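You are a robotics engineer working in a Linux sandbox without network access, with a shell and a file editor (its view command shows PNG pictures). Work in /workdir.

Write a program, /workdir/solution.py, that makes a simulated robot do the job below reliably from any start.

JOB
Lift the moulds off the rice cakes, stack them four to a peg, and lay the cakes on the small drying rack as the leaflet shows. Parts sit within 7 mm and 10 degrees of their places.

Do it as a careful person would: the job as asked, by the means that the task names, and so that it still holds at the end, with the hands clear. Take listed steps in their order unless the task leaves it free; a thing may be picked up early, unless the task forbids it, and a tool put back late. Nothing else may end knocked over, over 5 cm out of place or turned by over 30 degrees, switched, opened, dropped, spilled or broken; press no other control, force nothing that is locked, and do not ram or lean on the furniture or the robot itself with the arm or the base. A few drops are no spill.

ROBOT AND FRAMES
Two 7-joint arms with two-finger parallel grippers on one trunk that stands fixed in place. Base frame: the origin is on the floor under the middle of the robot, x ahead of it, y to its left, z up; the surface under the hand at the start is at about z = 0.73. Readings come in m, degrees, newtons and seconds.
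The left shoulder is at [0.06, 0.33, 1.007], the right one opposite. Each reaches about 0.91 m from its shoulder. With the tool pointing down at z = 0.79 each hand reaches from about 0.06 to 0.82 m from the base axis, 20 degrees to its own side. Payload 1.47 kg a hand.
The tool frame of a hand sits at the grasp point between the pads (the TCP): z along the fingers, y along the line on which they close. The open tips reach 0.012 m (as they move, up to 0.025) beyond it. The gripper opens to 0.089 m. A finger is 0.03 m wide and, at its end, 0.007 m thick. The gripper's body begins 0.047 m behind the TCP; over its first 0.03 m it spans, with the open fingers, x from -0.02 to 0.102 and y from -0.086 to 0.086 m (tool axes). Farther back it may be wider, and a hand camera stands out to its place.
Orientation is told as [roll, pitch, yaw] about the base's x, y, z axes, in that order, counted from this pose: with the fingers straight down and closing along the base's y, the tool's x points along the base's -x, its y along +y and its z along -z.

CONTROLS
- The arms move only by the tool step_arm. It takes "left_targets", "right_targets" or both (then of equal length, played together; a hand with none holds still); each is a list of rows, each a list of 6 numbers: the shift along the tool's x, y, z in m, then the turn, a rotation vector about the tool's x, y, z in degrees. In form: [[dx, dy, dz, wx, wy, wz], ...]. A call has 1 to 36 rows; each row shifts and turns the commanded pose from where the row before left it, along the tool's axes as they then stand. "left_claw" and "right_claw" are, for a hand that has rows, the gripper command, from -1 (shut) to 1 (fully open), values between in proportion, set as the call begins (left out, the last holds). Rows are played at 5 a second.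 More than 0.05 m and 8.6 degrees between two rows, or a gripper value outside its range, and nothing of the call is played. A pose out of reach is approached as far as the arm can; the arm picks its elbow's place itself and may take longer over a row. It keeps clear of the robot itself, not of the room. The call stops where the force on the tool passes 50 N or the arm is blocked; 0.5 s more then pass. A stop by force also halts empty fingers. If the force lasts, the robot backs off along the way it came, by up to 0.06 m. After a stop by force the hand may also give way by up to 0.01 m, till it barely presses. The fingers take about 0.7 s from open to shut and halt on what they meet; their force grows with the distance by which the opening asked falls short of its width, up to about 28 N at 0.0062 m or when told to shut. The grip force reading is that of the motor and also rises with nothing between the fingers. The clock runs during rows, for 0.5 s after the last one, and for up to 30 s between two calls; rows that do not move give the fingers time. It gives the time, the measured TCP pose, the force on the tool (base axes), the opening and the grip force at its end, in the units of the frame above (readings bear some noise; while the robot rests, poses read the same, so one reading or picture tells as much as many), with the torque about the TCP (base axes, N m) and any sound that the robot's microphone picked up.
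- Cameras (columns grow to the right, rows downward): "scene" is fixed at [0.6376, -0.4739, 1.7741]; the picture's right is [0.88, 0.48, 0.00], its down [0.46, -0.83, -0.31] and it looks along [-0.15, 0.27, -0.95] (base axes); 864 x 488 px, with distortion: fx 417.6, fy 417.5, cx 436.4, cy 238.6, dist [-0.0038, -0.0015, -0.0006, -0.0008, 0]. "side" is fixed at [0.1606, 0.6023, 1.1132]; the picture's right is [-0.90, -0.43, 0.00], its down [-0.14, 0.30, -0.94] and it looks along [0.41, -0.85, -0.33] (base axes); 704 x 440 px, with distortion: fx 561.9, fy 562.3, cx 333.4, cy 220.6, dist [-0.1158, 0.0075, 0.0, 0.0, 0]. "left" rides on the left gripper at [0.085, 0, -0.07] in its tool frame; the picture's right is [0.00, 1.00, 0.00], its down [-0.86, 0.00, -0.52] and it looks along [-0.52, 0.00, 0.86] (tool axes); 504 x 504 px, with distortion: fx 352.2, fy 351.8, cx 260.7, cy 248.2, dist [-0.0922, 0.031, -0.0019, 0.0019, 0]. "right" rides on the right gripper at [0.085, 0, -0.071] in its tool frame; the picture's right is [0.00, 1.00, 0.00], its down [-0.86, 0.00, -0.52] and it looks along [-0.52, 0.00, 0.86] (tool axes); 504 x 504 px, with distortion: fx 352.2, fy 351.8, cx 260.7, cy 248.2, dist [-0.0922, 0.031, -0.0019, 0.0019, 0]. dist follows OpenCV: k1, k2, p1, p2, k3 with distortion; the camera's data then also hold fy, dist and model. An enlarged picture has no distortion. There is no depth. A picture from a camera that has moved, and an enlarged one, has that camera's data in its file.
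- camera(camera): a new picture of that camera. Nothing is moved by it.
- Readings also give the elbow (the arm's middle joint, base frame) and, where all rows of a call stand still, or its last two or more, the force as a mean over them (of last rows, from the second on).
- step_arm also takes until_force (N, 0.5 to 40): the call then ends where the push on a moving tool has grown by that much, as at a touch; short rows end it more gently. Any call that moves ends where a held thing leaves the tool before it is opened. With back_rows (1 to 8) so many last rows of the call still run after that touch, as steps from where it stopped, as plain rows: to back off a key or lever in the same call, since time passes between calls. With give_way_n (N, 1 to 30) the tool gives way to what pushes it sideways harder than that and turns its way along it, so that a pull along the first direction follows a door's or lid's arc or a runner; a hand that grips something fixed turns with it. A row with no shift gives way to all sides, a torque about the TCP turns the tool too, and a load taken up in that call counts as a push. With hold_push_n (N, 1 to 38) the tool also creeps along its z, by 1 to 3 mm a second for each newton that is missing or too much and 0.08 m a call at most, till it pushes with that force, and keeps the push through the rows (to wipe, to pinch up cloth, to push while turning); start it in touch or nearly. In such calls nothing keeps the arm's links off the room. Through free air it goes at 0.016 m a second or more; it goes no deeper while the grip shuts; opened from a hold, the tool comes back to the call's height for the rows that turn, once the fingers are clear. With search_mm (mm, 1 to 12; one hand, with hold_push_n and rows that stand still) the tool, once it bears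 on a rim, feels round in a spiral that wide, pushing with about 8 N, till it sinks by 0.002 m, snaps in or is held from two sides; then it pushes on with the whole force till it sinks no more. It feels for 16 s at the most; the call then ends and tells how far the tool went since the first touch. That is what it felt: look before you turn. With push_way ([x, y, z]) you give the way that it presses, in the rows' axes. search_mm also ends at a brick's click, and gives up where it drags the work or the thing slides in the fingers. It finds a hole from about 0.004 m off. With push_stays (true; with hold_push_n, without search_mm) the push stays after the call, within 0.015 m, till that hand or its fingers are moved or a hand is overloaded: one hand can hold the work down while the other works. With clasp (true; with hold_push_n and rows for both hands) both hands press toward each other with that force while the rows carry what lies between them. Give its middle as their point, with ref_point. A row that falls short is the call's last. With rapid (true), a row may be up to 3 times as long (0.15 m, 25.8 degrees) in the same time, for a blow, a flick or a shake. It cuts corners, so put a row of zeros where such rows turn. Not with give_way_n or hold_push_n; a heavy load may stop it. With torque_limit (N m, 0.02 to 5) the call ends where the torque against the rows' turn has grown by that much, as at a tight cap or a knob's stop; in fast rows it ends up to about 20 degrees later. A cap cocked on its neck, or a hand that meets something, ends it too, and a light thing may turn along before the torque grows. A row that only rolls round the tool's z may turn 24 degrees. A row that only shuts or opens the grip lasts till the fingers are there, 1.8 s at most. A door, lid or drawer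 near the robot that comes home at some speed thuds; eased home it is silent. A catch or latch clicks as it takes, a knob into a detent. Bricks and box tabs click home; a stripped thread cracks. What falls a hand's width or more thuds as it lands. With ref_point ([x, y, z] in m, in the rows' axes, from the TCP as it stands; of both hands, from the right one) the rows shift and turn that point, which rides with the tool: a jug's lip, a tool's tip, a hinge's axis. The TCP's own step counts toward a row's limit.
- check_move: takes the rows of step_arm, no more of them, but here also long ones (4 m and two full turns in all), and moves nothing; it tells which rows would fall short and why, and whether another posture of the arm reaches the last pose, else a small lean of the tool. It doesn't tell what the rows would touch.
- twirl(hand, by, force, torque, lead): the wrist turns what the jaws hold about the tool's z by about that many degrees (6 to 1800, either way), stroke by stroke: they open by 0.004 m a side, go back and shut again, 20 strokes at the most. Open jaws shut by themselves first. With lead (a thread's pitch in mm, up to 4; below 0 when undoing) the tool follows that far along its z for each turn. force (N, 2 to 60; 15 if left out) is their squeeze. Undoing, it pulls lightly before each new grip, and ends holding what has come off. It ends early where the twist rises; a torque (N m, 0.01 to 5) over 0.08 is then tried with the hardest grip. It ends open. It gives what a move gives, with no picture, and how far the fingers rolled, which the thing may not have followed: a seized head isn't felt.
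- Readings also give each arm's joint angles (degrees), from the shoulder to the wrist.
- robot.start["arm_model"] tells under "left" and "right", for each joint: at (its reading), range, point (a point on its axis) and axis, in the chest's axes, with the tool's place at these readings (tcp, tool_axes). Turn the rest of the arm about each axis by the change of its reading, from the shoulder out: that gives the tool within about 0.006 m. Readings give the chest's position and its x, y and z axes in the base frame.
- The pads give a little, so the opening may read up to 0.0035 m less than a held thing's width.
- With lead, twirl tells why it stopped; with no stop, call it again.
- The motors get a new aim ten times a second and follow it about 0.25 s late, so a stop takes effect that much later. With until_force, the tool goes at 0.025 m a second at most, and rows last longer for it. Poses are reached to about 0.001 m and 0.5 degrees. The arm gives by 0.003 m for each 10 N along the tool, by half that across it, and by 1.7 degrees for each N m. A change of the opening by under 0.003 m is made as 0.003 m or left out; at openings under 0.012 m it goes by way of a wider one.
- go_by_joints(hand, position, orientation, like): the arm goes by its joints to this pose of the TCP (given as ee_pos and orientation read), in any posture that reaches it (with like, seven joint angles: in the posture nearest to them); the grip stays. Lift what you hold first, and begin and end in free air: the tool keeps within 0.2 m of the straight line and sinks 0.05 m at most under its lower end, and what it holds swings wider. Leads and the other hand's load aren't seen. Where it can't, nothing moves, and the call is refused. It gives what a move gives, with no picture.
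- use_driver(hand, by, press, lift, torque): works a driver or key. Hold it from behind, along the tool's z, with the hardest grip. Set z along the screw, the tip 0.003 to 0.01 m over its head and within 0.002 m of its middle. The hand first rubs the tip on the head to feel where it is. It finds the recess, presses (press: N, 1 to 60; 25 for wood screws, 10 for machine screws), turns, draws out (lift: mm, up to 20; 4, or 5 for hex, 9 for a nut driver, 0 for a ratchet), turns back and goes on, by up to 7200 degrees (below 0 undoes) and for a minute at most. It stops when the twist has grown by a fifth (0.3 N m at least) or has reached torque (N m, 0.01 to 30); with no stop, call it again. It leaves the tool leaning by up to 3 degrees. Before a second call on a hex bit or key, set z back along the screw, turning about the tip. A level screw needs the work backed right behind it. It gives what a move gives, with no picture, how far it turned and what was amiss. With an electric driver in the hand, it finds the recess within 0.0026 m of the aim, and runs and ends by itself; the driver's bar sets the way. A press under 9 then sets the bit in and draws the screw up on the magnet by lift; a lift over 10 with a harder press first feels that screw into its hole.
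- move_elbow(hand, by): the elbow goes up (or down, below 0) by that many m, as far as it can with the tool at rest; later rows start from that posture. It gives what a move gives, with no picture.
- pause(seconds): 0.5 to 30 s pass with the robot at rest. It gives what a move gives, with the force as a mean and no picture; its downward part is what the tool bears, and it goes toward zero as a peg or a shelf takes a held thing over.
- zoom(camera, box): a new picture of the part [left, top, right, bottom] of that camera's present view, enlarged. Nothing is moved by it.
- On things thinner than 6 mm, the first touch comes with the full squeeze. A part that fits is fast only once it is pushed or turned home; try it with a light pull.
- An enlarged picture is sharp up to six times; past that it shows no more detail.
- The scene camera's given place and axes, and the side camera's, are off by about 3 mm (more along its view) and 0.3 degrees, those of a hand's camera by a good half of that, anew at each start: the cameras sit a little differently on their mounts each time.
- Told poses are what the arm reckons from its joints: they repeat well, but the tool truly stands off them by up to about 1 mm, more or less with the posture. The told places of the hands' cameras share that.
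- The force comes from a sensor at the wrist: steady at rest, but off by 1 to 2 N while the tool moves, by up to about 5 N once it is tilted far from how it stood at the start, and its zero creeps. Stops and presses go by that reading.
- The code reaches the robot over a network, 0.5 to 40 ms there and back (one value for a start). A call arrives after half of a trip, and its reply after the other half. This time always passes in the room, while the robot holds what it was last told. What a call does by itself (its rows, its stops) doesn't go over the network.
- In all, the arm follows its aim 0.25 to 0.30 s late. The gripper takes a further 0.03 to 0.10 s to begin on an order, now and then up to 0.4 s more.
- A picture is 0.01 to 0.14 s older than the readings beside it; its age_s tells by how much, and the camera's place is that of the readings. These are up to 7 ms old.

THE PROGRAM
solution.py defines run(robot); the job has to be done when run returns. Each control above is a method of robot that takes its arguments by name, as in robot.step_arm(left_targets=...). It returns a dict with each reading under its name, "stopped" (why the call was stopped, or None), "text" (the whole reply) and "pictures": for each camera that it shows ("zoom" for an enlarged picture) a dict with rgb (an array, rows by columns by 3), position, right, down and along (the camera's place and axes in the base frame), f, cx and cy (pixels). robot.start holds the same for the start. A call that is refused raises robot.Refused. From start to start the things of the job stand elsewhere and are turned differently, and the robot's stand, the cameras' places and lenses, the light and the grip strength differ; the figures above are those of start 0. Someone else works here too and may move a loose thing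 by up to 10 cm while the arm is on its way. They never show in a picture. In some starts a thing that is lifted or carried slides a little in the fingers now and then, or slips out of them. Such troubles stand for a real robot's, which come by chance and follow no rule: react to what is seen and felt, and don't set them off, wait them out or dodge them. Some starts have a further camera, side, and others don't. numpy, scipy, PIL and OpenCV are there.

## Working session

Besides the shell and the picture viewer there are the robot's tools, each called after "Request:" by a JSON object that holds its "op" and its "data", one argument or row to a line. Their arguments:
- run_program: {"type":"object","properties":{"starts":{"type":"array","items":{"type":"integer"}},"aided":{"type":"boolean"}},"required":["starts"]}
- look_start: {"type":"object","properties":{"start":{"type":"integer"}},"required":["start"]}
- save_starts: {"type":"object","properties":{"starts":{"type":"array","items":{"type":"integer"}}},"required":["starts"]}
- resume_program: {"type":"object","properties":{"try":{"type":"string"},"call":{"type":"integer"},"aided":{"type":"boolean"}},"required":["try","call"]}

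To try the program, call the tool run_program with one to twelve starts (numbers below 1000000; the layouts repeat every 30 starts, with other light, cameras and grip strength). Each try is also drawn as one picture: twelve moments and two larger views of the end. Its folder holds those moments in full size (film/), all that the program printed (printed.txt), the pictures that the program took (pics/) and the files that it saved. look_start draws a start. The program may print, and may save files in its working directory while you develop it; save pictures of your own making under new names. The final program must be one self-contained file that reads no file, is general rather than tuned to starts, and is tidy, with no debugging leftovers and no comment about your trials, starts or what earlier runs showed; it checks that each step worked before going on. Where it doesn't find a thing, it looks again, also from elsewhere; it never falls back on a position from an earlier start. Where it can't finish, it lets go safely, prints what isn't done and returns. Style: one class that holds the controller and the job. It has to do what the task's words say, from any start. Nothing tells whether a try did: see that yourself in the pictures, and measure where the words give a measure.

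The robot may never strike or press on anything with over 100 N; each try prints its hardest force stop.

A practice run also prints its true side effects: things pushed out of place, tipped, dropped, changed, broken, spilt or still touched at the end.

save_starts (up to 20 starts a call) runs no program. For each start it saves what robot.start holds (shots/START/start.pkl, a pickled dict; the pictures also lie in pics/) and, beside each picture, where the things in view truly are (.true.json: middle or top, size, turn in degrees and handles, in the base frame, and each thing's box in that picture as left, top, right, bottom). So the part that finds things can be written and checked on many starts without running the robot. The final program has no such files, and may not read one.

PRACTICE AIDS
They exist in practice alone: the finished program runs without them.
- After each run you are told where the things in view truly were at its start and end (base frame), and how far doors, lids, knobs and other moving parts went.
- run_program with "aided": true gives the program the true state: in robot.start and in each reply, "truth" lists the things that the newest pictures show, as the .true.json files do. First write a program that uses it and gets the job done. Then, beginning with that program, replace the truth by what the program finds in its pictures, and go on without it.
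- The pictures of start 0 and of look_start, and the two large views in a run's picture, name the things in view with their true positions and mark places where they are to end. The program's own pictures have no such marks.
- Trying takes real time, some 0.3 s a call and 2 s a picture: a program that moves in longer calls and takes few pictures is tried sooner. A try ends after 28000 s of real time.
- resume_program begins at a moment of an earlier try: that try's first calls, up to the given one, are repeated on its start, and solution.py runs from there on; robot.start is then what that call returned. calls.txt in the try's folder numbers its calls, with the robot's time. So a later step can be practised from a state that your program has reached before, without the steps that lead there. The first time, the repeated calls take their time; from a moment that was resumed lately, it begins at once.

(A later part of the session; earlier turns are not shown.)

```bash
cd /workdir; ls; ls w; wc -l w/job.py; sed -n 1,420p w/job.py
```

```text
pics
runs
shots
solution.py
start0
w
a.png
acc.py
b.png
c.png
col.py
data.py
dbg.py
dims.py
exp_grip.py
exp_grip2.py
fake.py
geo.py
job.py
job_v1.py
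job_v2.py
job_v3.py
layouts.py
leaf.png
leaf_c.png
leaf_s.png
leafgeo.py
m0.png
m1.png
m2.png
m3.png
m4.png
mk.sh
mm.py
mont.py
off.py
proto.py
res.pkl
rings.pkl
see.py
stitch.py
sum.sh
t1.py
t2.py
t3.py
t4.py
t5.py
t6.py
t7.py
t8.py
t9.py
u1.py
u10.py
u11.py
u12.py
u13.py
u14.py
u15.py
u16.py
u17.py
u18.py
u19.py
u2.py
u20.py
u21.py
u22.py
u23.py
u3.py
u4.py
u5.py
u6.py
u7.py
u8.py
u9.py
xlib.py
1167 w/job.py
"""Stack the ring moulds on the rack's pegs and lay the rice cakes on its mat.

Lengths are in metres and heights count from the table top. A frame is (x, y, angle in
radians) on the table. A pose is (x, y, z, yaw, tilt) of a tool, with angles in degrees.
"""

from itertools import combinations
from types import SimpleNamespace as Record

import cv2
import numpy as np
from scipy.optimize import least_squares, linear_sum_assignment
from scipy.spatial.transform import Rotation


class RiceCakeJob:
    """Finds the parts by camera and moves them one at a time, in the leaflet's order."""

    TABLE = 0.73
    WORK_MIDDLE, WORK_HALF = np.array([0.55, -0.17]), np.array([0.35, 0.65])
    TRAY_HALF, TRAY_CORNER, TRAY_FLOOR, TRAY_RIM = np.array([0.154, 0.111]), 0.035, 0.003, 0.028

    # The rack's frame has its origin in the middle and its y axis toward the pegs.
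    RACK_HALF, RACK_TOP = np.array([0.155, 0.150]), 0.018
    MAT_MIDDLE, MAT_HALF, MAT_TOP = np.array([0.0, -0.034]), np.array([0.143, 0.104]), 0.014
    PEGS, PEG_TOP, PEG_TOP_RADIUS = np.array([[-0.070, 0.110], [0.070, 0.110]]), 0.092, 0.0197

    # The leaflet: moulds in pairs, then the cakes row by row, beginning at the pegs.
    MOULDS_PER_PEG = 4
    ROWS = {"black": 0.0345, "pink": -0.0345, "white": -0.104}
    COLUMNS = (-0.1045, -0.035, 0.035, 0.1045)
    KINDS = ("mould", *ROWS)
    TOLERANCES = (0.0045, 0.005, 0.0055)

    # Jaw openings: wide to approach, tight as asked, held as reached, loose to let go.
    MOULD = Record(radius=0.0295, height=0.015, wide=0.071, tight=0.054, held=0.0585, loose=0.066,
                   tip_gap=0.0025, guard=6.0, tilt_cost=4.0, bands=(0.0255, 0.0305, 0.037))
    CAKE = Record(radius=0.025, height=0.018, wide=0.064, tight=0.043, held=0.043, loose=0.056,
                  tip_gap=0.0008, guard=3.0, tilt_cost=25.0, bands=(0.012, 0.025, 0.035))
    MOULD_WALL = 0.003

    FULL_OPENING, PALM, CAMERA = 0.089, 0.047, np.array([0.085, 0.0, -0.070])
    CARRY_HEIGHT, CLOSE_LOOK = 0.130, 0.026
    YAWS = np.arange(30.0, 331.0, 7.5)
    TILTS = np.array([0.0, 4.0, 8.0, 12.0, 16.0, -4.0, -8.0, -12.0, -16.0])
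    MAX_TRANSFERS, MAX_CLEARINGS, MAX_FAILED_PICKS = 60, 6, 5

    # Which parts show in which tint, and the contrast (lower quartile, mean) their outlines need there.
    TINTED = {("dyed", "black"), ("dyed", "pink"), ("white", "pink"), ("white", "white"), ("mould", "mould")}
    CONTRASTS = {"dyed": (-1.0, 0.4), "white": (0.27, 0.4), "mould": (0.27, 0.6)}
    TABLE_CAST = (0.18, -0.12)
    FIT_ERROR = np.array([0.003, 0.003, 0.003, 2.5])
    MOUNT_SPREAD = np.array([0.0018, 0.0018, 0.0032, 0.003, 0.003, 0.003])

    CIRCLE = np.array([(np.cos(a), np.sin(a)) for a in np.radians(np.arange(0, 360, 6))])
    SCATTER = np.random.default_rng(0).normal(size=(1000, 5))

    def __init__(self, robot):
        self.robot, self.reading = robot, robot.start
        self.arms = [self.new_arm(name) for name in ("left", "right")]
        self.active = self.held = self.rack = self.weave = self.wall = None
        self.trays, self.borders, self.parts, self.casts = [], [], [], {}
        self.failed_picks, self.transfers, self.clearings = [], 0, 0
        self.tolerance = self.TOLERANCES[0]
        self.stacks = [0] * len(self.PEGS)
        self.written_off = {}
        self.slots = [Record(kind="mould", local=local, peg=peg, level=level,
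                             base=self.RACK_TOP + level * self.MOULD.height)
                      for level in range(self.MOULDS_PER_PEG) for peg, local in enumerate(self.PEGS)]
        self.slots += [Record(kind=kind, local=np.array([x, y]), base=self.MAT_TOP)
                       for kind, y in self.ROWS.items() for x in self.COLUMNS]

    # ------------------------------------------------------------------ geometry

    @staticmethod
    def to_local(frame, points):
        cos, sin = np.cos(frame[2]), np.sin(frame[2])
        return (points[..., :2] - frame[:2]) @ np.array([[cos, -sin], [sin, cos]])

    @staticmethod
    def to_base(frame, points):
        cos, sin = np.cos(frame[2]), np.sin(frame[2])
        return points @ np.array([[cos, sin], [-sin, cos]]) + frame[:2]

    @staticmethod
    def outside(points, half, corner=0.0):
        """Signed distance from a centred rectangle with rounded corners."""
        beyond = np.abs(points) - half + corner
        return np.linalg.norm(np.maximum(beyond, 0), axis=-1) + np.minimum(beyond.max(-1), 0) - corner

    @staticmethod
    def apart(first, second):
        return np.linalg.norm(first[..., :2] - second[..., :2], axis=-1)

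    @staticmethod
    def grid(half, step):
        counts = np.round(np.asarray(half) / step).astype(int)
        return np.dstack(np.meshgrid(*(np.arange(-n, n + 1) * step for n in counts)))

    @staticmethod
    def ramp(values, zero, one):
        return np.clip((values - zero) / (one - zero), 0, 1)

    def at_height(self, places, height):
        return np.concatenate([places, np.zeros_like(places[..., :1]) + self.TABLE + height], -1)

    def shape(self, kind):
        return self.MOULD if kind == "mould" else self.CAKE

    def on_rack(self, place):
        return self.outside(self.to_local(self.rack, place), self.RACK_HALF) < 0

    def in_tray(self, tray, place):
        return self.outside(self.to_local(tray, place), self.TRAY_HALF) < 0

    def support(self, place):
        """Height of the surface at a place."""
        if self.on_rack(place):
            on_mat = self.outside(self.to_local(self.rack, place) - self.MAT_MIDDLE, self.MAT_HALF) < 0
            return self.MAT_TOP if on_mat else self.RACK_TOP
        return self.TRAY_FLOOR if any(self.in_tray(tray, place) for tray in self.trays) else 0.0

    # ------------------------------------------------------------------ arm control

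    def new_arm(self, name):
        model = self.reading["arm_model"][name]
        joints = np.array(model["point"])
        hand = np.array(model["tcp"]) - joints[4]
        length = hand @ np.array(model["tool_axes"])[:, 2]
        arm = Record(name=name, shoulder=joints[0] + self.reading["chest position"],
                     stretch=np.linalg.norm(joints[3] - joints[0]) + np.linalg.norm(joints[4] - joints[3]),
                     hand_length=length, wrist_offset=np.sqrt(hand @ hand - length ** 2), mount=np.zeros(6),
                     fit_errors=[])
        place, _ = self.measured(arm)
        # The yaw is kept unwrapped, so that a turn never runs into the last joint's stop.
        yaw = self.bearing(arm, place) + 180 + model["axis"][6][2] * model["at"][6]
        arm.pose = np.r_[place, yaw, 0.0]
        self.resync(arm)
        return arm

    def read(self, arm, what):
        return self.reading[f"{arm.name}_{what}"]

    def measured(self, arm):
        turn = Rotation.from_euler("xyz", self.read(arm, "orientation"), degrees=True)
        return np.array(self.read(arm, "ee_pos")), turn.as_matrix() * [-1, 1, -1]

    def resync(self, arm):
        place, arm.axes = self.measured(arm)
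        _, tilt, yaw = self.read(arm, "orientation")
        arm.pose = np.r_[place, yaw + 360 * round((arm.pose[3] - yaw) / 360), tilt]

    @staticmethod
    def bearing(arm, place):
        way = place[..., :2] - arm.shoulder[:2]
        return np.degrees(np.arctan2(way[..., 1], way[..., 0]))

    @staticmethod
    def tool_axes(yaw, tilt):
        angles = np.stack(np.broadcast_arrays(tilt, yaw), -1)
        turn = Rotation.from_euler("yz", angles.reshape(-1, 2), degrees=True)
        return turn.as_matrix().reshape(angles.shape[:-1] + (3, 3)) * [-1, 1, -1]

    def tool_poses(self, point, offset, yaw, tilt):
        """Poses that bring the given offset in the tool's frame to a point."""
        places = point - (self.tool_axes(yaw, tilt) @ offset[..., None])[..., 0]
        return np.stack(np.broadcast_arrays(*np.moveaxis(places, -1, 0), yaw, tilt), -1)

    def raised(self, poses, by=None):
        """The poses moved up by a distance, or else to the carrying height."""
        poses = np.array(poses)
        poses[..., 2] = np.maximum(poses[..., 2], self.TABLE + self.CARRY_HEIGHT) if by is None else poses[..., 2] + by
        return poses

    def move(self, arm, *goals, opening=None, guard=None, step=0.04):
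        """Go straight from goal to goal; tell whether the last one was reached."""
        poses, start = [], arm.pose
        for goal in goals:
            way = goal - start
            rows = max(np.linalg.norm(way[:3]) / step, np.hypot(*way[3:]) / 8)
            shares = np.r_[0.4, np.ones(int(rows + 0.2)), 0.4]
            poses += list(start + np.outer(np.cumsum(shares) / shares.sum(), way))
            start = goal
        poses.append(start)
        options = {"until_force": guard} if guard else {}
        if opening:
            options[f"{arm.name}_claw"] = 2 * opening / self.FULL_OPENING - 1
        for first in range(0, len(poses), 36):
            rows = []
            for pose in poses[first:first + 36]:
                axes = self.tool_axes(*pose[3:])
                turn = Rotation.from_matrix(arm.axes.T @ axes).as_rotvec(degrees=True)
                rows.append(np.r_[(pose[:3] - arm.pose[:3]) @ arm.axes, turn].round(7).tolist())
                arm.pose, arm.axes = pose, axes
            self.reading = self.robot.step_arm(**{f"{arm.name}_targets": rows}, **options)
            place, axes = self.measured(arm)
            twist = np.degrees(Rotation.from_matrix(axes.T @ arm.axes).magnitude())
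            if self.reading["stopped"] or np.linalg.norm(place - arm.pose[:3]) > 0.005 or twist > 2:
                self.resync(arm)
                return False
        return True

    def set_jaws(self, arm, opening):
        self.move(arm, arm.pose, opening=opening)
        self.reading = self.robot.pause(seconds=0.5)

    def rise(self, arm):
        """Leave straight upward, slowly at first."""
        if arm.pose[2] < self.TABLE + self.CLOSE_LOOK + 0.02:
            if not self.move(arm, self.raised(arm.pose, self.CLOSE_LOOK), step=0.008):
                return False
        return arm.pose[2] > self.TABLE + self.CARRY_HEIGHT - 0.005 or self.move(arm, self.raised(arm.pose))

    def raise_elbow(self, arm):
        try:
            self.reading = self.robot.move_elbow(hand=arm.name, by=0.4)
        except self.robot.Refused:
            return
        self.resync(arm)

    def travel(self, arm, goal, opening=None):
        """Go to a pose above everything on the table, with the other arm out of the way."""
        if self.active not in (None, arm.name):
            self.park(next(other for other in self.arms if other is not arm))
        self.active = arm.name
        for _ in range(3):
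            if self.rise(arm):
                if abs(self.read(arm, "joint angles")[2]) > 35 and not self.held:
                    self.raise_elbow(arm)
                if self.move(arm, *self.detour(arm.pose, goal), goal, opening=opening):
                    return True
            if self.held and self.reading["stopped"]:
                return False
            self.raise_elbow(arm)
        return False

    def detour(self, start, goal):
        """A waypoint nearer the robot, if the straight way would pass close to the leaflet."""
        path = np.linspace(start, goal, 15)
        room = self.headroom(path)
        if room.min() > min(room[0], room[-1], 0.01) - 0.003:
            return []
        return [path[room.argmin()] + [room.min() - 0.04, 0, 0, 0, 0]]

    def park(self, arm):
        left, right = self.trays
        place = np.array([0.45, left[1] + 0.35] if arm.name == "left" else [min(right[0] - 0.1, 0.42), right[1]])
        yaw = self.bearing(arm, place)
        self.active = None
        self.travel(arm, np.r_[self.at_height(place, 0.28), np.clip(arm.pose[3], yaw + 50, yaw + 310), 0])
        self.active = None

    # ------------------------------------------------------------------ room for the hand

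    @staticmethod
    def tip(opening):
        """How far the fingertips reach beyond the tool's origin."""
        return 0.0255 - 2.97 * (opening - 0.0227) ** 2

    def finger_points(self, opening):
        half, tip = opening / 2, self.tip(opening)
        pad = [(x, half + y, tip - z) for x in np.linspace(-0.015, 0.015, 5)
               for y in (0, 0.007) for z in (0, 0.012, 0.025, 0.04)]
        back = [(x, half + 0.0135, tip - z) for x in (-0.009, 0, 0.009) for z in (0.008, 0.02, 0.035)]
        return np.array(pad + back)

    def hand_points(self, opening):
        link = [(x, opening / 2 + 0.02 + 0.028 * share, self.tip(opening) - 0.045 - 0.033 * share)
                for x in (-0.012, 0.012) for share in np.linspace(0, 1, 4)]
        palm = [(x, y, -self.PALM) for x in (-0.02, 0.005, 0.03) for y in (0, 0.018, 0.036, 0.052)]
        camera = [(x, 0.016, z) for x, z in ((0.07, -0.078), (0.09, -0.065), (0.11, -0.09), (-0.055, -0.08))]
        wrist = [(x, y, -0.25) for x, y in ((-0.06, 0), (0, 0.06), (0.06, 0))]
        side = np.vstack([self.finger_points(opening), link, palm, camera, wrist])
        return np.vstack([side, side * [1, -1, 1]])

    def carried(self, poses, points):
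        return poses[..., None, :3] + points @ self.tool_axes(poses[..., 3], poses[..., 4]).swapaxes(-1, -2)

    def clearance(self, poses, opening, spot):
        """Least gap from the hand to the trays, the rack and the parts around a spot."""
        points = self.carried(poses, self.hand_points(opening))
        height = points[..., 2] - self.TABLE
        local = self.to_local(self.rack, points)
        frame = np.maximum(self.outside(local, self.RACK_HALF), -self.outside(local - self.MAT_MIDDLE, self.MAT_HALF))
        gaps = [np.maximum(height - self.RACK_TOP, frame)] if spot.base < self.RACK_TOP else []
        wall = 0.009 + 0.019 * self.ramp(height, self.TRAY_RIM, self.TRAY_FLOOR)
        for tray in self.trays:
            edge = self.outside(self.to_local(tray, points), self.TRAY_HALF, self.TRAY_CORNER)
            gaps.append(np.maximum(height - self.TRAY_RIM, np.maximum(edge, -edge - wall)))
        posts = [(peg, self.MOULD.radius, self.PEG_TOP) for peg in self.to_base(self.rack, self.PEGS)]
        posts += [(part.place, part.shape.radius, part.base + part.shape.height) for part in self.parts]
        for middle, radius, top in posts:
            if 0.012 < self.apart(middle, spot.place) < 0.17:
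                gaps.append(np.maximum(height - top, self.apart(points, middle) - radius))
        return np.min(gaps, axis=(0, -1))

    def headroom(self, poses):
        """Least gap from the hand to the wall and to the leaflet, which leans behind the work."""
        points = self.carried(poses, self.hand_points(self.MOULD.wide))
        lean = 0.45 * (points[..., 2] - self.TABLE)
        aside, behind = [], []
        for frame, half in self.borders:
            ahead = np.array([np.cos(frame[2]), -np.sin(frame[2])])
            axis = np.argmax(np.abs(ahead))
            local = self.to_local(frame, points)
            aside.append(np.abs(local[..., 1 - axis]) - half[1 - axis])
            behind.append(half[axis] + lean - local[..., axis] * np.sign(ahead[axis]))
        leaflet = np.take_along_axis(np.array(behind), np.argmin(aside, 0)[None], 0)[0]
        return np.minimum(leaflet, points[..., 1] - self.wall).min(-1)

    def strain(self, arm, poses):
        """Cost of poses near the edges of the room or the ends of the arm's range.

        A wrist close to the shoulder would swing the elbow back into the furniture.
        """
        high = self.raised(poses)
        down = self.tool_axes(high[..., 3], high[..., 4])[..., 2]
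        wrist = high[..., :3] - arm.hand_length * down - arm.shoulder
        along = (wrist * down).sum(-1)
        across = np.linalg.norm(wrist - along[..., None] * down, axis=-1) - arm.wrist_offset
        slack = arm.stretch - np.hypot(along, across)
        turn = np.abs(poses[..., 3] - self.bearing(arm, poses) - 180)
        cost = (5 * self.ramp(slack, 0.04, 0.005) ** 2 + 3 * self.ramp(turn, 120, 150) ** 2
                + 5 * self.ramp(np.linalg.norm(wrist[..., :2], axis=-1), 0.3, 0.15) ** 2
                + 5 * np.maximum(1 - self.headroom(poses) / 0.02, 0) ** 2)
        return np.where((slack > 0.005) & (wrist[..., 0] > 0.18), cost, np.inf)

    # ------------------------------------------------------------------ planning

    def grip_offsets(self, shape, tilts):
        """A part's middle in the tool's frame, with the fingertips just above its support."""
        lean, tip = np.radians(tilts), self.tip(shape.held)
        below = shape.tip_gap + tip * np.cos(lean) + 0.015 * np.abs(np.sin(lean)) - shape.height / 2
        way = np.stack([-(tip - 0.006) * np.sin(lean), 0 * lean, -below], -1)
        return (way[..., None, :] @ self.tool_axes(0, tilts))[..., 0, :]

    def stances(self, arm, spot, shape, opening, tilts, offsets):
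        """Poses that hold a part at a spot, by tilt and yaw, with their costs."""
        middle = self.at_height(spot.place, spot.base + shape.height / 2)
        poses = self.tool_poses(middle, offsets[:, None], self.bearing(arm, middle) + self.YAWS, tilts[:, None])
        cost = self.strain(arm, poses) + (shape.tilt_cost * (tilts / 16) ** 2)[:, None]
        if np.isfinite(cost).any():
            room = self.clearance(poses, opening, spot)
            cost += np.where(room > 0, 20 * self.ramp(room, 0.006, 0) ** 2, np.inf)
        return poses, cost

    def spot(self, slot):
        return Record(place=self.to_base(self.rack, slot.local), base=slot.base)

    def occupant(self, slot):
        place = self.spot(slot).place
        return next((part for part in self.parts
                     if part.kind == slot.kind and self.apart(part.place, place) < self.tolerance), None)

    def open_slots(self, kind):
        return [slot for slot in self.slots if slot.kind == kind
                and (slot.level >= self.stacks[slot.peg] if kind == "mould" else not self.occupant(slot))]

    def loose_parts(self, kind):
        placed = [self.occupant(slot) for slot in self.slots if slot.kind == kind != "mould"]
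        return [part for part in self.parts if part.kind == kind and not any(part is other for other in placed)]

    def missing(self, kind):
        return max(len(self.open_slots(kind)) - len(self.loose_parts(kind)), 0)

    def in_the_way(self, place, shape, ignored=None):
        return [part for part in self.parts if part is not ignored
                and self.apart(part.place, place) < part.shape.radius + shape.radius]

    def blocked(self, spot, shape, ignored=None):
        return spot.base <= self.RACK_TOP and self.in_the_way(spot.place, shape, ignored)

    def pick_stances(self, arm, part):
        """Stances that take a part, preferring those near the arm's pose that have not failed before."""
        offsets = self.grip_offsets(part.shape, self.TILTS)
        poses, cost = self.stances(arm, part, part.shape, part.shape.wide, self.TILTS, offsets)
        failures = [pose for pose in self.failed_picks if self.apart(pose, part.place) < 0.02]
        for pose in failures:
            cost += 8 * (np.abs((poses[..., 3] - pose[3] + 90) % 180 - 90) < 20)
        moulds = [other for other in self.in_the_way(part.place, part.shape, part) if other.kind == "mould"]
        if len(failures) >= self.MAX_FAILED_PICKS or (moulds and part.kind != "mould"):
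            cost += np.inf
        return poses, cost + np.abs(poses[..., 3] - arm.pose[3]) / 120 + (arm.name != self.active)

    def route(self, arm, part, picks, slot, puts):
        """The cheapest pair of stances with the same tilt."""
        (pick_poses, pick_cost), (put_poses, put_cost) = picks, puts
        cost = pick_cost[:, :, None] + put_cost[:, None]
        cost += np.abs(pick_poses[:, :, None, 3] - put_poses[:, None, :, 3]) / 60
        if slot and self.blocked(self.spot(slot), part.shape, part):
            cost += np.inf
        tilt, yaw, _ = best = np.unravel_index(cost.argmin(), cost.shape)
        return Record(arm=arm, part=part, slot=slot, pose=pick_poses[tilt, yaw], cost=cost[best])

    def plan(self, kind):
        """Pair the loose parts of a kind with its open slots; return the transfer to do first."""
        shape, parts, slots = self.shape(kind), self.loose_parts(kind), self.open_slots(kind)
        offsets = self.grip_offsets(shape, self.TILTS)
        routes = np.empty((len(self.arms), len(parts), len(slots)), object)
        for arm, table in zip(self.arms, routes):
            puts = [self.stances(arm, self.spot(slot), shape, shape.loose, self.TILTS, offsets) for slot in slots]
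            for part, row in zip(parts, table):
                picks = self.pick_stances(arm, part)
                row[:] = [self.route(arm, part, picks, slot, put) for slot, put in zip(slots, puts)]
        cost = np.minimum(np.vectorize(lambda route: route.cost)(routes), 1000)
        pairs = [routes[cost[:, i, j].argmin(), i, j] for i, j in zip(*linear_sum_assignment(cost.min(0)))]
        return min((route for route in pairs if np.isfinite(route.cost)), default=None,
                   key=lambda route: (route.slot.base, not self.on_rack(route.part.place), route.cost))

    def plan_clearing(self, kind):
        """A transfer to a free spot, for a part that is in the way or cannot go straight to its slot."""
        wanted = self.loose_parts(kind) + [self.spot(slot) for slot in self.open_slots(kind)]
        routes = []
        for part in (part for other in self.KINDS for part in self.loose_parts(other)):
            gap = min(self.apart(part.place, spot.place) for spot in wanted if spot is not part)
            if gap < 0.07 or part.kind == kind:
                for arm in self.arms:
                    picks = self.pick_stances(arm, part)
                    routes.append(self.route(arm, part, picks, None, picks))
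                    routes[-1].cost += 1000 * min(gap, 0.07)
```

```bash
cd /workdir; sed -n 420,800p w/job.py
```

```text
                    routes[-1].cost += 1000 * min(gap, 0.07)
        self.clearings += 1
        return min((route for route in routes if np.isfinite(route.cost) and self.clearings <= self.MAX_CLEARINGS),
                   default=None, key=lambda route: route.cost)

    # ------------------------------------------------------------------ pictures

    def view(self, camera, picture):
        """A picture as brightness and two colour differences that are zero on the table."""
        red, green, blue = cv2.split(np.log(self.blur(picture["rgb"].astype(np.float32), 0.6) + 8))
        warm, purple = self.casts.get(camera, self.TABLE_CAST)
        colours = np.dstack([(red + green + blue) / 3, red - blue - warm, red + blue - 2 * green - purple])
        light, warm, purple = cv2.split(colours)
        return Record(camera=camera, position=np.array(picture["position"]),
                      axes=np.array([picture[way] for way in ("right", "down", "along")]),
                      focal=np.array([picture["f"], picture.get("fy", picture["f"])]),
                      centre=np.array([picture["cx"], picture["cy"]]), lens=picture.get("dist", np.zeros(5)),
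                      colours=colours, light=light, warm=warm, purple=purple, free=np.ones_like(light))

    def look(self, arm):
        """A view from a hand's camera, without the pixels that show the hand."""
        reply = self.robot.camera(camera=arm.name)
        self.reading = {**self.reading, **reply}
        view = self.view(arm.name, reply["pictures"][arm.name])
        view.tcp, view.tool = self.measured(arm)
        self.remount(view, arm.mount)
        half = self.read(arm, "grip_width") / 2
        link = [(x, y, z) for x in (-0.017, 0.017)
                for y, z in ((half, -0.012), (half + 0.025, -0.012), (0.09, -self.PALM), (0.02, -self.PALM))]
        for points in (self.finger_points(2 * half), np.array(link)):
            for side in (-1, 1):
                self.hide(view, view.tcp + points * [1, side, 1] @ view.tool.T)
        view.free[-28:] = 0
        return view

    @staticmethod
    def remount(view, mount):
        """Correct a view by a shift and a turn of its camera, given in the camera's axes."""
        view.position = view.position + mount[:3] @ view.axes
        view.axes = Rotation.from_rotvec(mount[3:] @ view.axes).apply(view.axes)

    def rims_in(self, view):
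        """The moulds on a tray's floor: their places, how high they seem by their size, and how both
        would change with the camera's shift and turn."""
        for guess in self.blobs(view, self.tints(view)["mould"], self.MOULD.bands):
            middle = self.at_height(guess, self.TRAY_FLOOR + self.MOULD.height / 2)
            ray = middle - view.position
            ways = np.vstack([np.eye(3)[:2], ray / ray[2]])
            shift, fit = self.fit_edges(
                lambda tries, gap: self.mould_edges(view, middle + tries @ ways, np.eye(3), gap),
                np.zeros(3), (0.002, 0.002, 0.007))
            if fit > 1.8:
                motion = np.linalg.solve(ways.T, np.vstack([view.axes, np.cross(view.axes, ray)]).T)
                yield Record(place=guess + shift[:2], height=shift[2], drift=motion[:2], rise=motion[2])

    def calibrate(self, views):
        """The camera's shift and turn that make its views agree on the moulds' places and size."""
        rims = [rim for view in views for rim in self.rims_in(view)]
        pairs = [pair for pair in combinations(rims, 2) if self.apart(pair[0].place, pair[1].place) < 0.02]

        def misses(mount):
            return np.hstack([0.5 * mount / self.MOUNT_SPREAD,
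                              *(400 * (rim.height + rim.rise @ mount) for rim in rims),
                              *(1000 * (a.place - b.place + (a.drift - b.drift) @ mount) for a, b in pairs)])

        return least_squares(misses, np.zeros(6), loss="soft_l1").x

    def look_over(self, place, height, tilt=24.0, aside=0.0, turn=0.0, only=None):
        """Look with a hand's camera from a height over a place, or from so far aside of it."""
        choices = []
        for arm in [self.held.arm] if self.held else [only] if only else self.arms:
            yaws = self.bearing(arm, place) + self.YAWS
            inward = (arm.shoulder[:2] - place) / self.apart(arm.shoulder, place)
            for short in (0.0, 0.04, 0.08, -0.04, -0.08):
                eyes = place + aside * self.tool_axes(yaws, 0)[:, :2, 0] + short * inward
                poses = self.tool_poses(self.at_height(eyes, height), self.CAMERA, yaws, tilt)
                cost = self.strain(arm, poses) + np.abs(np.abs(yaws - arm.pose[3]) - turn) / 60
                cost += 150 * abs(short) + 2 * (arm.name != self.active)
                choices.append((cost.min(), arm, poses[cost.argmin()]))
        cost, arm, pose = min(choices, key=lambda choice: choice[0])
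        if cost > 40:
            return None
        self.travel(arm, pose, None if self.held else self.FULL_OPENING)
        view = self.look(arm)
        self.hide_held(view)
        return view

    @staticmethod
    def project(view, points):
        seen = (points - view.position) @ view.axes.T
        flat = np.clip(seen[..., :2] / np.maximum(seen[..., 2:], 1e-3), -1.3, 1.3)
        spread = (flat ** 2).sum(-1, keepdims=True)
        k1, k2, p1, p2 = view.lens[:4]
        skew = np.array([p2, p1])
        bent = flat * (1 + k1 * spread + k2 * spread ** 2 + 2 * (flat @ skew)[..., None]) + skew * spread
        return view.centre + view.focal * bent

    def sample(self, view, image, points):
        pixels = self.project(view, points).astype(np.float32)
        values = cv2.remap(image, pixels.reshape(-1, *pixels.shape[-2:]), None, cv2.INTER_LINEAR)
        return values.reshape(pixels.shape[:-1] + image.shape[2:])

    def hide(self, view, points, border=7):
        hull = cv2.convexHull(self.project(view, points).astype(np.int32))
        cv2.fillConvexPoly(view.free, hull, 0)
        cv2.polylines(view.free, [hull], True, 0, border)

    def hide_post(self, view, place, radius, low, high):
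        self.hide(view, np.vstack([self.at_height(place + radius * self.CIRCLE, height) for height in (low, high)]))

    def hide_held(self, view):
        """Leave out the carried part, but not what shows through a mould."""
        if not self.held:
            return
        middle, shape = view.tcp + view.tool @ self.held.offset, self.held.shape
        axes = view.tool @ self.tool_axes(0, self.held.tilt).T
        spokes, up = self.CIRCLE @ axes[:, :2].T, axes[:, 2] * shape.height / 2
        hollow = self.held.kind == "mould"
        radii = (shape.radius - self.MOULD_WALL, shape.radius) if hollow else (0, shape.radius + 0.005)
        for pair in zip(spokes, np.roll(spokes, 1, 0)):
            corners = [middle + radius * spoke + end for radius in radii for spoke in pair for end in (up, -up)]
            self.hide(view, np.array(corners), 3)

    @staticmethod
    def blur(image, sigma):
        return cv2.GaussianBlur(image, (0, 0), sigma)

    def best_fit(self, score, guess, spread, rounds=5):
        """Maximise a score by ever narrower samples around the best values so far."""
        guess, spread = np.array(guess, float), np.array(spread, float)
        for _ in range(rounds):
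            tries = guess + spread * self.SCATTER[:30 * len(guess) ** 2, :len(guess)]
            best = tries[np.argsort(score(tries))[-10:]]
            guess, spread = best.mean(0), best.std(0) + 0.25 * spread
        return guess

    def edge_strength(self, view, points, across):
        """How clearly the picture shows edges, on average, along a line of points."""
        step = self.sample(view, view.colours, points + across) - self.sample(view, view.colours, points - across)
        seen = self.sample(view, view.free, points + across) * self.sample(view, view.free, points - across)
        return (np.tanh(np.linalg.norm(step, axis=-1) / 0.3) * seen).mean(-1)

    def fit_edges(self, strength, guess, spread):
        """Fit values to edges, first roughly, then sharply; return them with the edges' strength."""
        rough = self.best_fit(lambda tries: strength(tries, 0.001), guess, spread)
        sharp = self.best_fit(lambda tries: strength(tries, 0.0005), rough, np.divide(spread, 4), 3)
        return sharp, strength(sharp[None], 0.0005)[0]

    def match(self, image, pattern, frame, turns, step):
        """Find a centred pattern in a plan centred on a frame; return its frame and correlation."""
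        size = np.array(pattern.shape[::-1])
        best = None
        for turn in turns:
            turned = cv2.warpAffine(pattern, cv2.getRotationMatrix2D((size - 1) / 2, -turn, 1), size)
            _, peak, _, corner = cv2.minMaxLoc(cv2.matchTemplate(image, turned, cv2.TM_CCORR))
            if best is None or peak > best[0]:
                best = peak, np.array(corner), turn, turned
        peak, corner, turn, turned = best
        under = image[corner[1]:corner[1] + size[1], corner[0]:corner[0] + size[0]]
        energy = (under[turned != 0] ** 2).sum() * (turned[under != 0] ** 2).sum()
        shift = (corner + (size - image.shape[::-1]) / 2) * step
        return np.r_[self.to_base(frame, shift), frame[2] + np.radians(turn)], peak / np.sqrt(energy + 1e-6)

    # ------------------------------------------------------------------ trays and rack

    def locate(self, view, tint, model, height, frame, reach, turns, step):
        """Find the frame at which the edges of a model fit those of a tint."""
        pattern = model(self.grid((0.23, 0.23), step)).astype(np.float32)
        pattern -= self.blur(pattern, 0.008 / step)
        points = self.at_height(self.to_base(frame, self.grid(reach + np.full(2, 0.23), step)), height)
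        seen = self.sample(view, view.free, points)
        plan = self.sample(view, tint, points)
        plan = (plan - self.blur(plan * seen, 0.008 / step) / (self.blur(seen, 0.008 / step) + 1e-3)) * seen
        return self.match(plan, np.where(np.abs(pattern) > 0.01, pattern, 0), frame, turns, step)

    def locate_tray(self, view, place, reach, step):
        def model(cells):
            return self.outside(cells, self.TRAY_HALF, self.TRAY_CORNER) < 0

        turquoise = self.ramp(view.purple + view.warm, -0.3, -0.8)
        tray, fit = self.locate(view, turquoise, model, self.TRAY_RIM, np.r_[place, 0], reach,
                                np.arange(-90, 90, 1.5), step)
        return tray if fit > 0.3 else None

    def locate_rack(self, view, place, reach):
        def model(cells):
            mat = self.outside(cells - self.MAT_MIDDLE, self.MAT_HALF) < 0
            return (self.outside(cells, self.RACK_HALF) < 0) - 0.4 * mat

        wood = self.ramp(view.warm, 0.0, 0.45)
        rack, _ = self.locate(view, wood, model, self.RACK_TOP, np.r_[place, 0], reach, np.arange(0, 360, 2), 0.004)
        return self.locate(view, wood, model, self.RACK_TOP, rack, 0.008, np.arange(-2, 2.1, 0.25), 0.001)

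    def refine_rack(self, view):
        """Fit the rack's frame finely to its four outer edges."""
        normals = np.repeat([(1, 0), (-1, 0), (0, 1), (0, -1)], 40, 0)
        edges = self.RACK_HALF * (normals + np.tile(np.linspace(-0.95, 0.95, 40), 4)[:, None] * normals[:, ::-1])
        across = np.pad(self.to_base(self.rack, normals) - self.rack[:2], ((0, 0), (0, 1)))

        def strength(frames):
            points = self.at_height(np.array([self.to_base(frame, edges) for frame in frames]), self.RACK_TOP)
            return self.edge_strength(view, points, 0.0012 * across)

        self.set_rack(self.best_fit(strength, self.rack, (0.001, 0.001, 0.005)))

    def locate_peg(self, view, guess):
        """Where the top of a peg shows through the mould that is held over it."""
        def strength(places, gap):
            rims = self.at_height(places[:, None] + self.PEG_TOP_RADIUS * self.CIRCLE, self.PEG_TOP)
            return self.edge_strength(view, rims, gap * np.pad(self.CIRCLE, ((0, 0), (0, 1))))

        place, fit = self.fit_edges(strength, guess, (0.003, 0.003))
        return place if fit > 0.18 and self.apart(place, guess) < 0.008 else guess

    def balance_colours(self, view, tray):
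        """Take the table around a tray as this camera's neutral colour."""
        cells = self.grid(self.TRAY_HALF + 0.04, 0.004)
        band = np.abs(self.outside(cells, self.TRAY_HALF, self.TRAY_CORNER) - 0.025) < 0.01
        points = self.at_height(self.to_base(tray, cells), 0)
        band &= self.sample(view, view.free, points) > 0.99
        shifts = [float(np.median(self.sample(view, image, points)[band])) for image in (view.warm, view.purple)]
        view.warm, view.purple = view.warm - shifts[0], view.purple - shifts[1]
        self.casts[view.camera] = np.add(self.casts.get(view.camera, self.TABLE_CAST), shifts).tolist()

    def find_layout(self, view):
        """Roughly find both trays and the rack in a fixed camera's view."""
        trays = []
        for _ in range(2):
            tray = self.locate_tray(view, self.WORK_MIDDLE, self.WORK_HALF, 0.005)
            if tray is None:
                return False
            self.balance_colours(view, tray)
            self.hide_post(view, tray[:2], 0.14, 0, self.TRAY_RIM)
            trays.append(tray)
        self.trays = sorted(trays, key=lambda tray: -tray[1])
        self.rack, fit = self.locate_rack(view, np.mean(trays, 0)[:2], 0.2)
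        self.borders = [(self.rack, self.RACK_HALF)] + [(tray, self.TRAY_HALF) for tray in self.trays]
        self.wall = self.trays[1][1] - self.TRAY_HALF[1] - 0.04
        return fit > 0.15

    def set_rack(self, rack):
        for part in self.parts:
            if self.on_rack(part.place):
                part.place = self.to_base(rack, self.to_local(self.rack, part.place))
        self.rack = rack

    def mat_frame(self):
        return np.r_[self.to_base(self.rack, self.MAT_MIDDLE), self.rack[2]]

    def weave_in(self, view, margin):
        """A plan of the mat's weave with even contrast; zero where no mat shows."""
        cells = self.grid(self.MAT_HALF + margin, 0.001)
        points = self.at_height(self.to_base(self.mat_frame(), cells), self.MAT_TOP)
        light, warm, purple, free = (self.sample(view, image, points)
                                     for image in (view.light, view.warm, view.purple, view.free))
        mat = (self.blur(warm, 2) > 0.15) & (np.abs(purple) < 0.15) & (free > 0.99)
        seen = cv2.morphologyEx(mat.astype(np.float32), cv2.MORPH_OPEN, np.ones((5, 5)))
        detail = (light - self.blur(light * seen, 3) / (self.blur(seen, 3) + 1e-3)) * seen
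        return detail / np.sqrt(self.blur(detail ** 2, 6) / (self.blur(seen, 6) + 1e-3) + 1e-3), cells

    def track_rack(self, view):
        """Refine the rack's frame by its weave; tell whether it still stands where it stood."""
        mat, fit = self.match(self.weave_in(view, 0.12)[0], self.weave, self.mat_frame(),
                              np.arange(-2, 2.1, 0.5), 0.001)
        if fit < 0.3 or self.apart(mat, self.mat_frame()) > 0.01:
            return False
        self.set_rack(np.r_[self.to_base(mat, -self.MAT_MIDDLE), mat[2]])
        return True

    def survey_rack(self):
        """Find the rack by its outline from straight above, and the parts on and around it."""
        turn = 0.0
        for _ in range(4):
            view = self.look_over(self.rack[:2], 0.40, turn=turn)
            if view is None:
                break
            rack, fit = self.locate_rack(view, self.rack[:2], 0.13)
            shift, turn = self.apart(rack, self.rack), 0.0 if fit > 0.35 else 120.0
            if fit > 0.35:
                self.set_rack(rack)
                if shift < 0.03:
                    self.refine_rack(view)
                    if self.weave is None:
                        weave, cells = self.weave_in(view, 0.01)
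                        self.weave = weave * (self.outside(cells, self.MAT_HALF) < -0.004)
                    self.update_parts(view)
                    return True
        return False

    def rack_stayed(self):
        """Find the rack anew; tell whether it stands where it was thought to."""
        before = self.to_base(self.rack, self.PEGS)
        self.survey_rack()
        return self.apart(before, self.to_base(self.rack, self.PEGS)).max() < 0.01

    def survey_tray(self, index, arm=None):
        """Find a tray and its parts; with a given arm, from three sides to calibrate its camera."""
        for turn in (0.0, 120.0, 120.0):
            view = self.look_over(self.trays[index][:2], 0.31, turn=turn, only=arm)
            tray = view and self.locate_tray(view, self.trays[index][:2], 0.11, 0.004)
            if tray is not None:
                break
        else:
            return False
        self.balance_colours(view, tray)
        views = [view]
        if arm:
            views += filter(None, [self.look_over(tray[:2], 0.20, 0.0, 0.07, turn, arm) for turn in (80.0, 170.0)])
            correction = self.calibrate(views)
            arm.mount += correction
            for other in views:
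                self.remount(other, correction)
        for reach, step in ((0.06, 0.004), (0.012, 0.001)):
            closer = self.locate_tray(view, tray[:2], reach, step)
            tray = tray if closer is None else closer
        if self.apart(tray, self.trays[index]) > 0.015:
            self.parts = [part for part in self.parts if not self.in_tray(self.trays[index], part.place)]
        self.trays[index] = tray
        for other in views:
            self.update_parts(other)
        return True

    def survey(self, place):
        """Look afresh at the rack or tray under a place, or else at the table there."""
        trays = [index for index, tray in enumerate(self.trays) if self.in_tray(tray, place)]
        if self.on_rack(place):
            self.survey_rack()
        elif trays:
            self.survey_tray(trays[0])
        else:
            self.scan(place)

    def scan(self, place):
        if view := self.look_over(place, 0.31):
            self.update_parts(view)

    def stack_in(self, view, peg):
        """The number of moulds on a peg, by the height of the grey band they make, seen from aside."""
        place = self.to_base(self.rack, self.PEGS[peg])
        way = view.position[:2] - place
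        front = place + self.MOULD.radius * self.CIRCLE[np.argsort(self.CIRCLE @ way)[-7:]]
        step = 0.0005
        heights = np.arange(self.RACK_TOP - 0.008, self.PEG_TOP + 0.012, step)[:, None]
        points = self.at_height(front[:, None] + 0 * heights, heights)
        grey = self.ramp(np.median(self.sample(view, view.warm, points), 0), 0.38, 0.22).sum() * step
        slope = (np.linalg.norm(way) - self.MOULD.radius) / (view.position[2] - self.TABLE - 0.05)
        return max((grey - self.MOULD_WALL / slope) / self.MOULD.height, 0)

    def count_moulds(self, peg):
        """Confirm the count on a peg; if it seems to differ, settle it from more sides."""
        counts = []
        for turn in (0.0, 90.0, 150.0):
            view = self.look_over(self.to_base(self.rack, self.PEGS[peg]), 0.205, 0.0, 0.14, turn)
            if view and (self.track_rack(view) or self.rack_stayed()):
                counts.append(self.stack_in(view, peg))
                self.update_parts(view)
                if abs(counts[-1] - self.stacks[peg]) < 0.4:
                    return
        if counts:
            self.stacks[peg] = round(np.median(counts))

    # ------------------------------------------------------------------ parts

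    def tints(self, view):
        neutral, dull = self.ramp(np.abs(view.purple), 0.25, 0.12), self.ramp(view.light, 5.45, 5.25)
        return {"dyed": self.ramp(view.purple, 0.08, 0.25),
                "white": neutral * self.ramp(view.warm, 0.3, 0.05) * self.ramp(view.warm, -0.6, -0.2) + view.light,
                "mould": neutral * self.ramp(view.warm, 0.02, -0.08) * self.ramp(view.warm, -0.65, -0.45) * dull}

    def outline(self, view, places, radii, low, high):
        """Points on the outlines of upright cylinders, by place, radius and direction."""
        facing = (view.position[:2] - places) @ self.CIRCLE.T > 0
        flat = places[:, None, None] + radii[:, None, None] * self.CIRCLE
        return self.at_height(flat, np.where(facing, low, high)[:, None, :, None])

    def outline_steps(self, view, tint, shape, places, base):
        """How much a tint falls off across a part's outline, and where that outline shows."""
        top = base + shape.height
        if shape is self.MOULD:
            gaps = np.array([0.001, 0.002])
            inner = self.outline(view, places, shape.radius - gaps, top, top)
```

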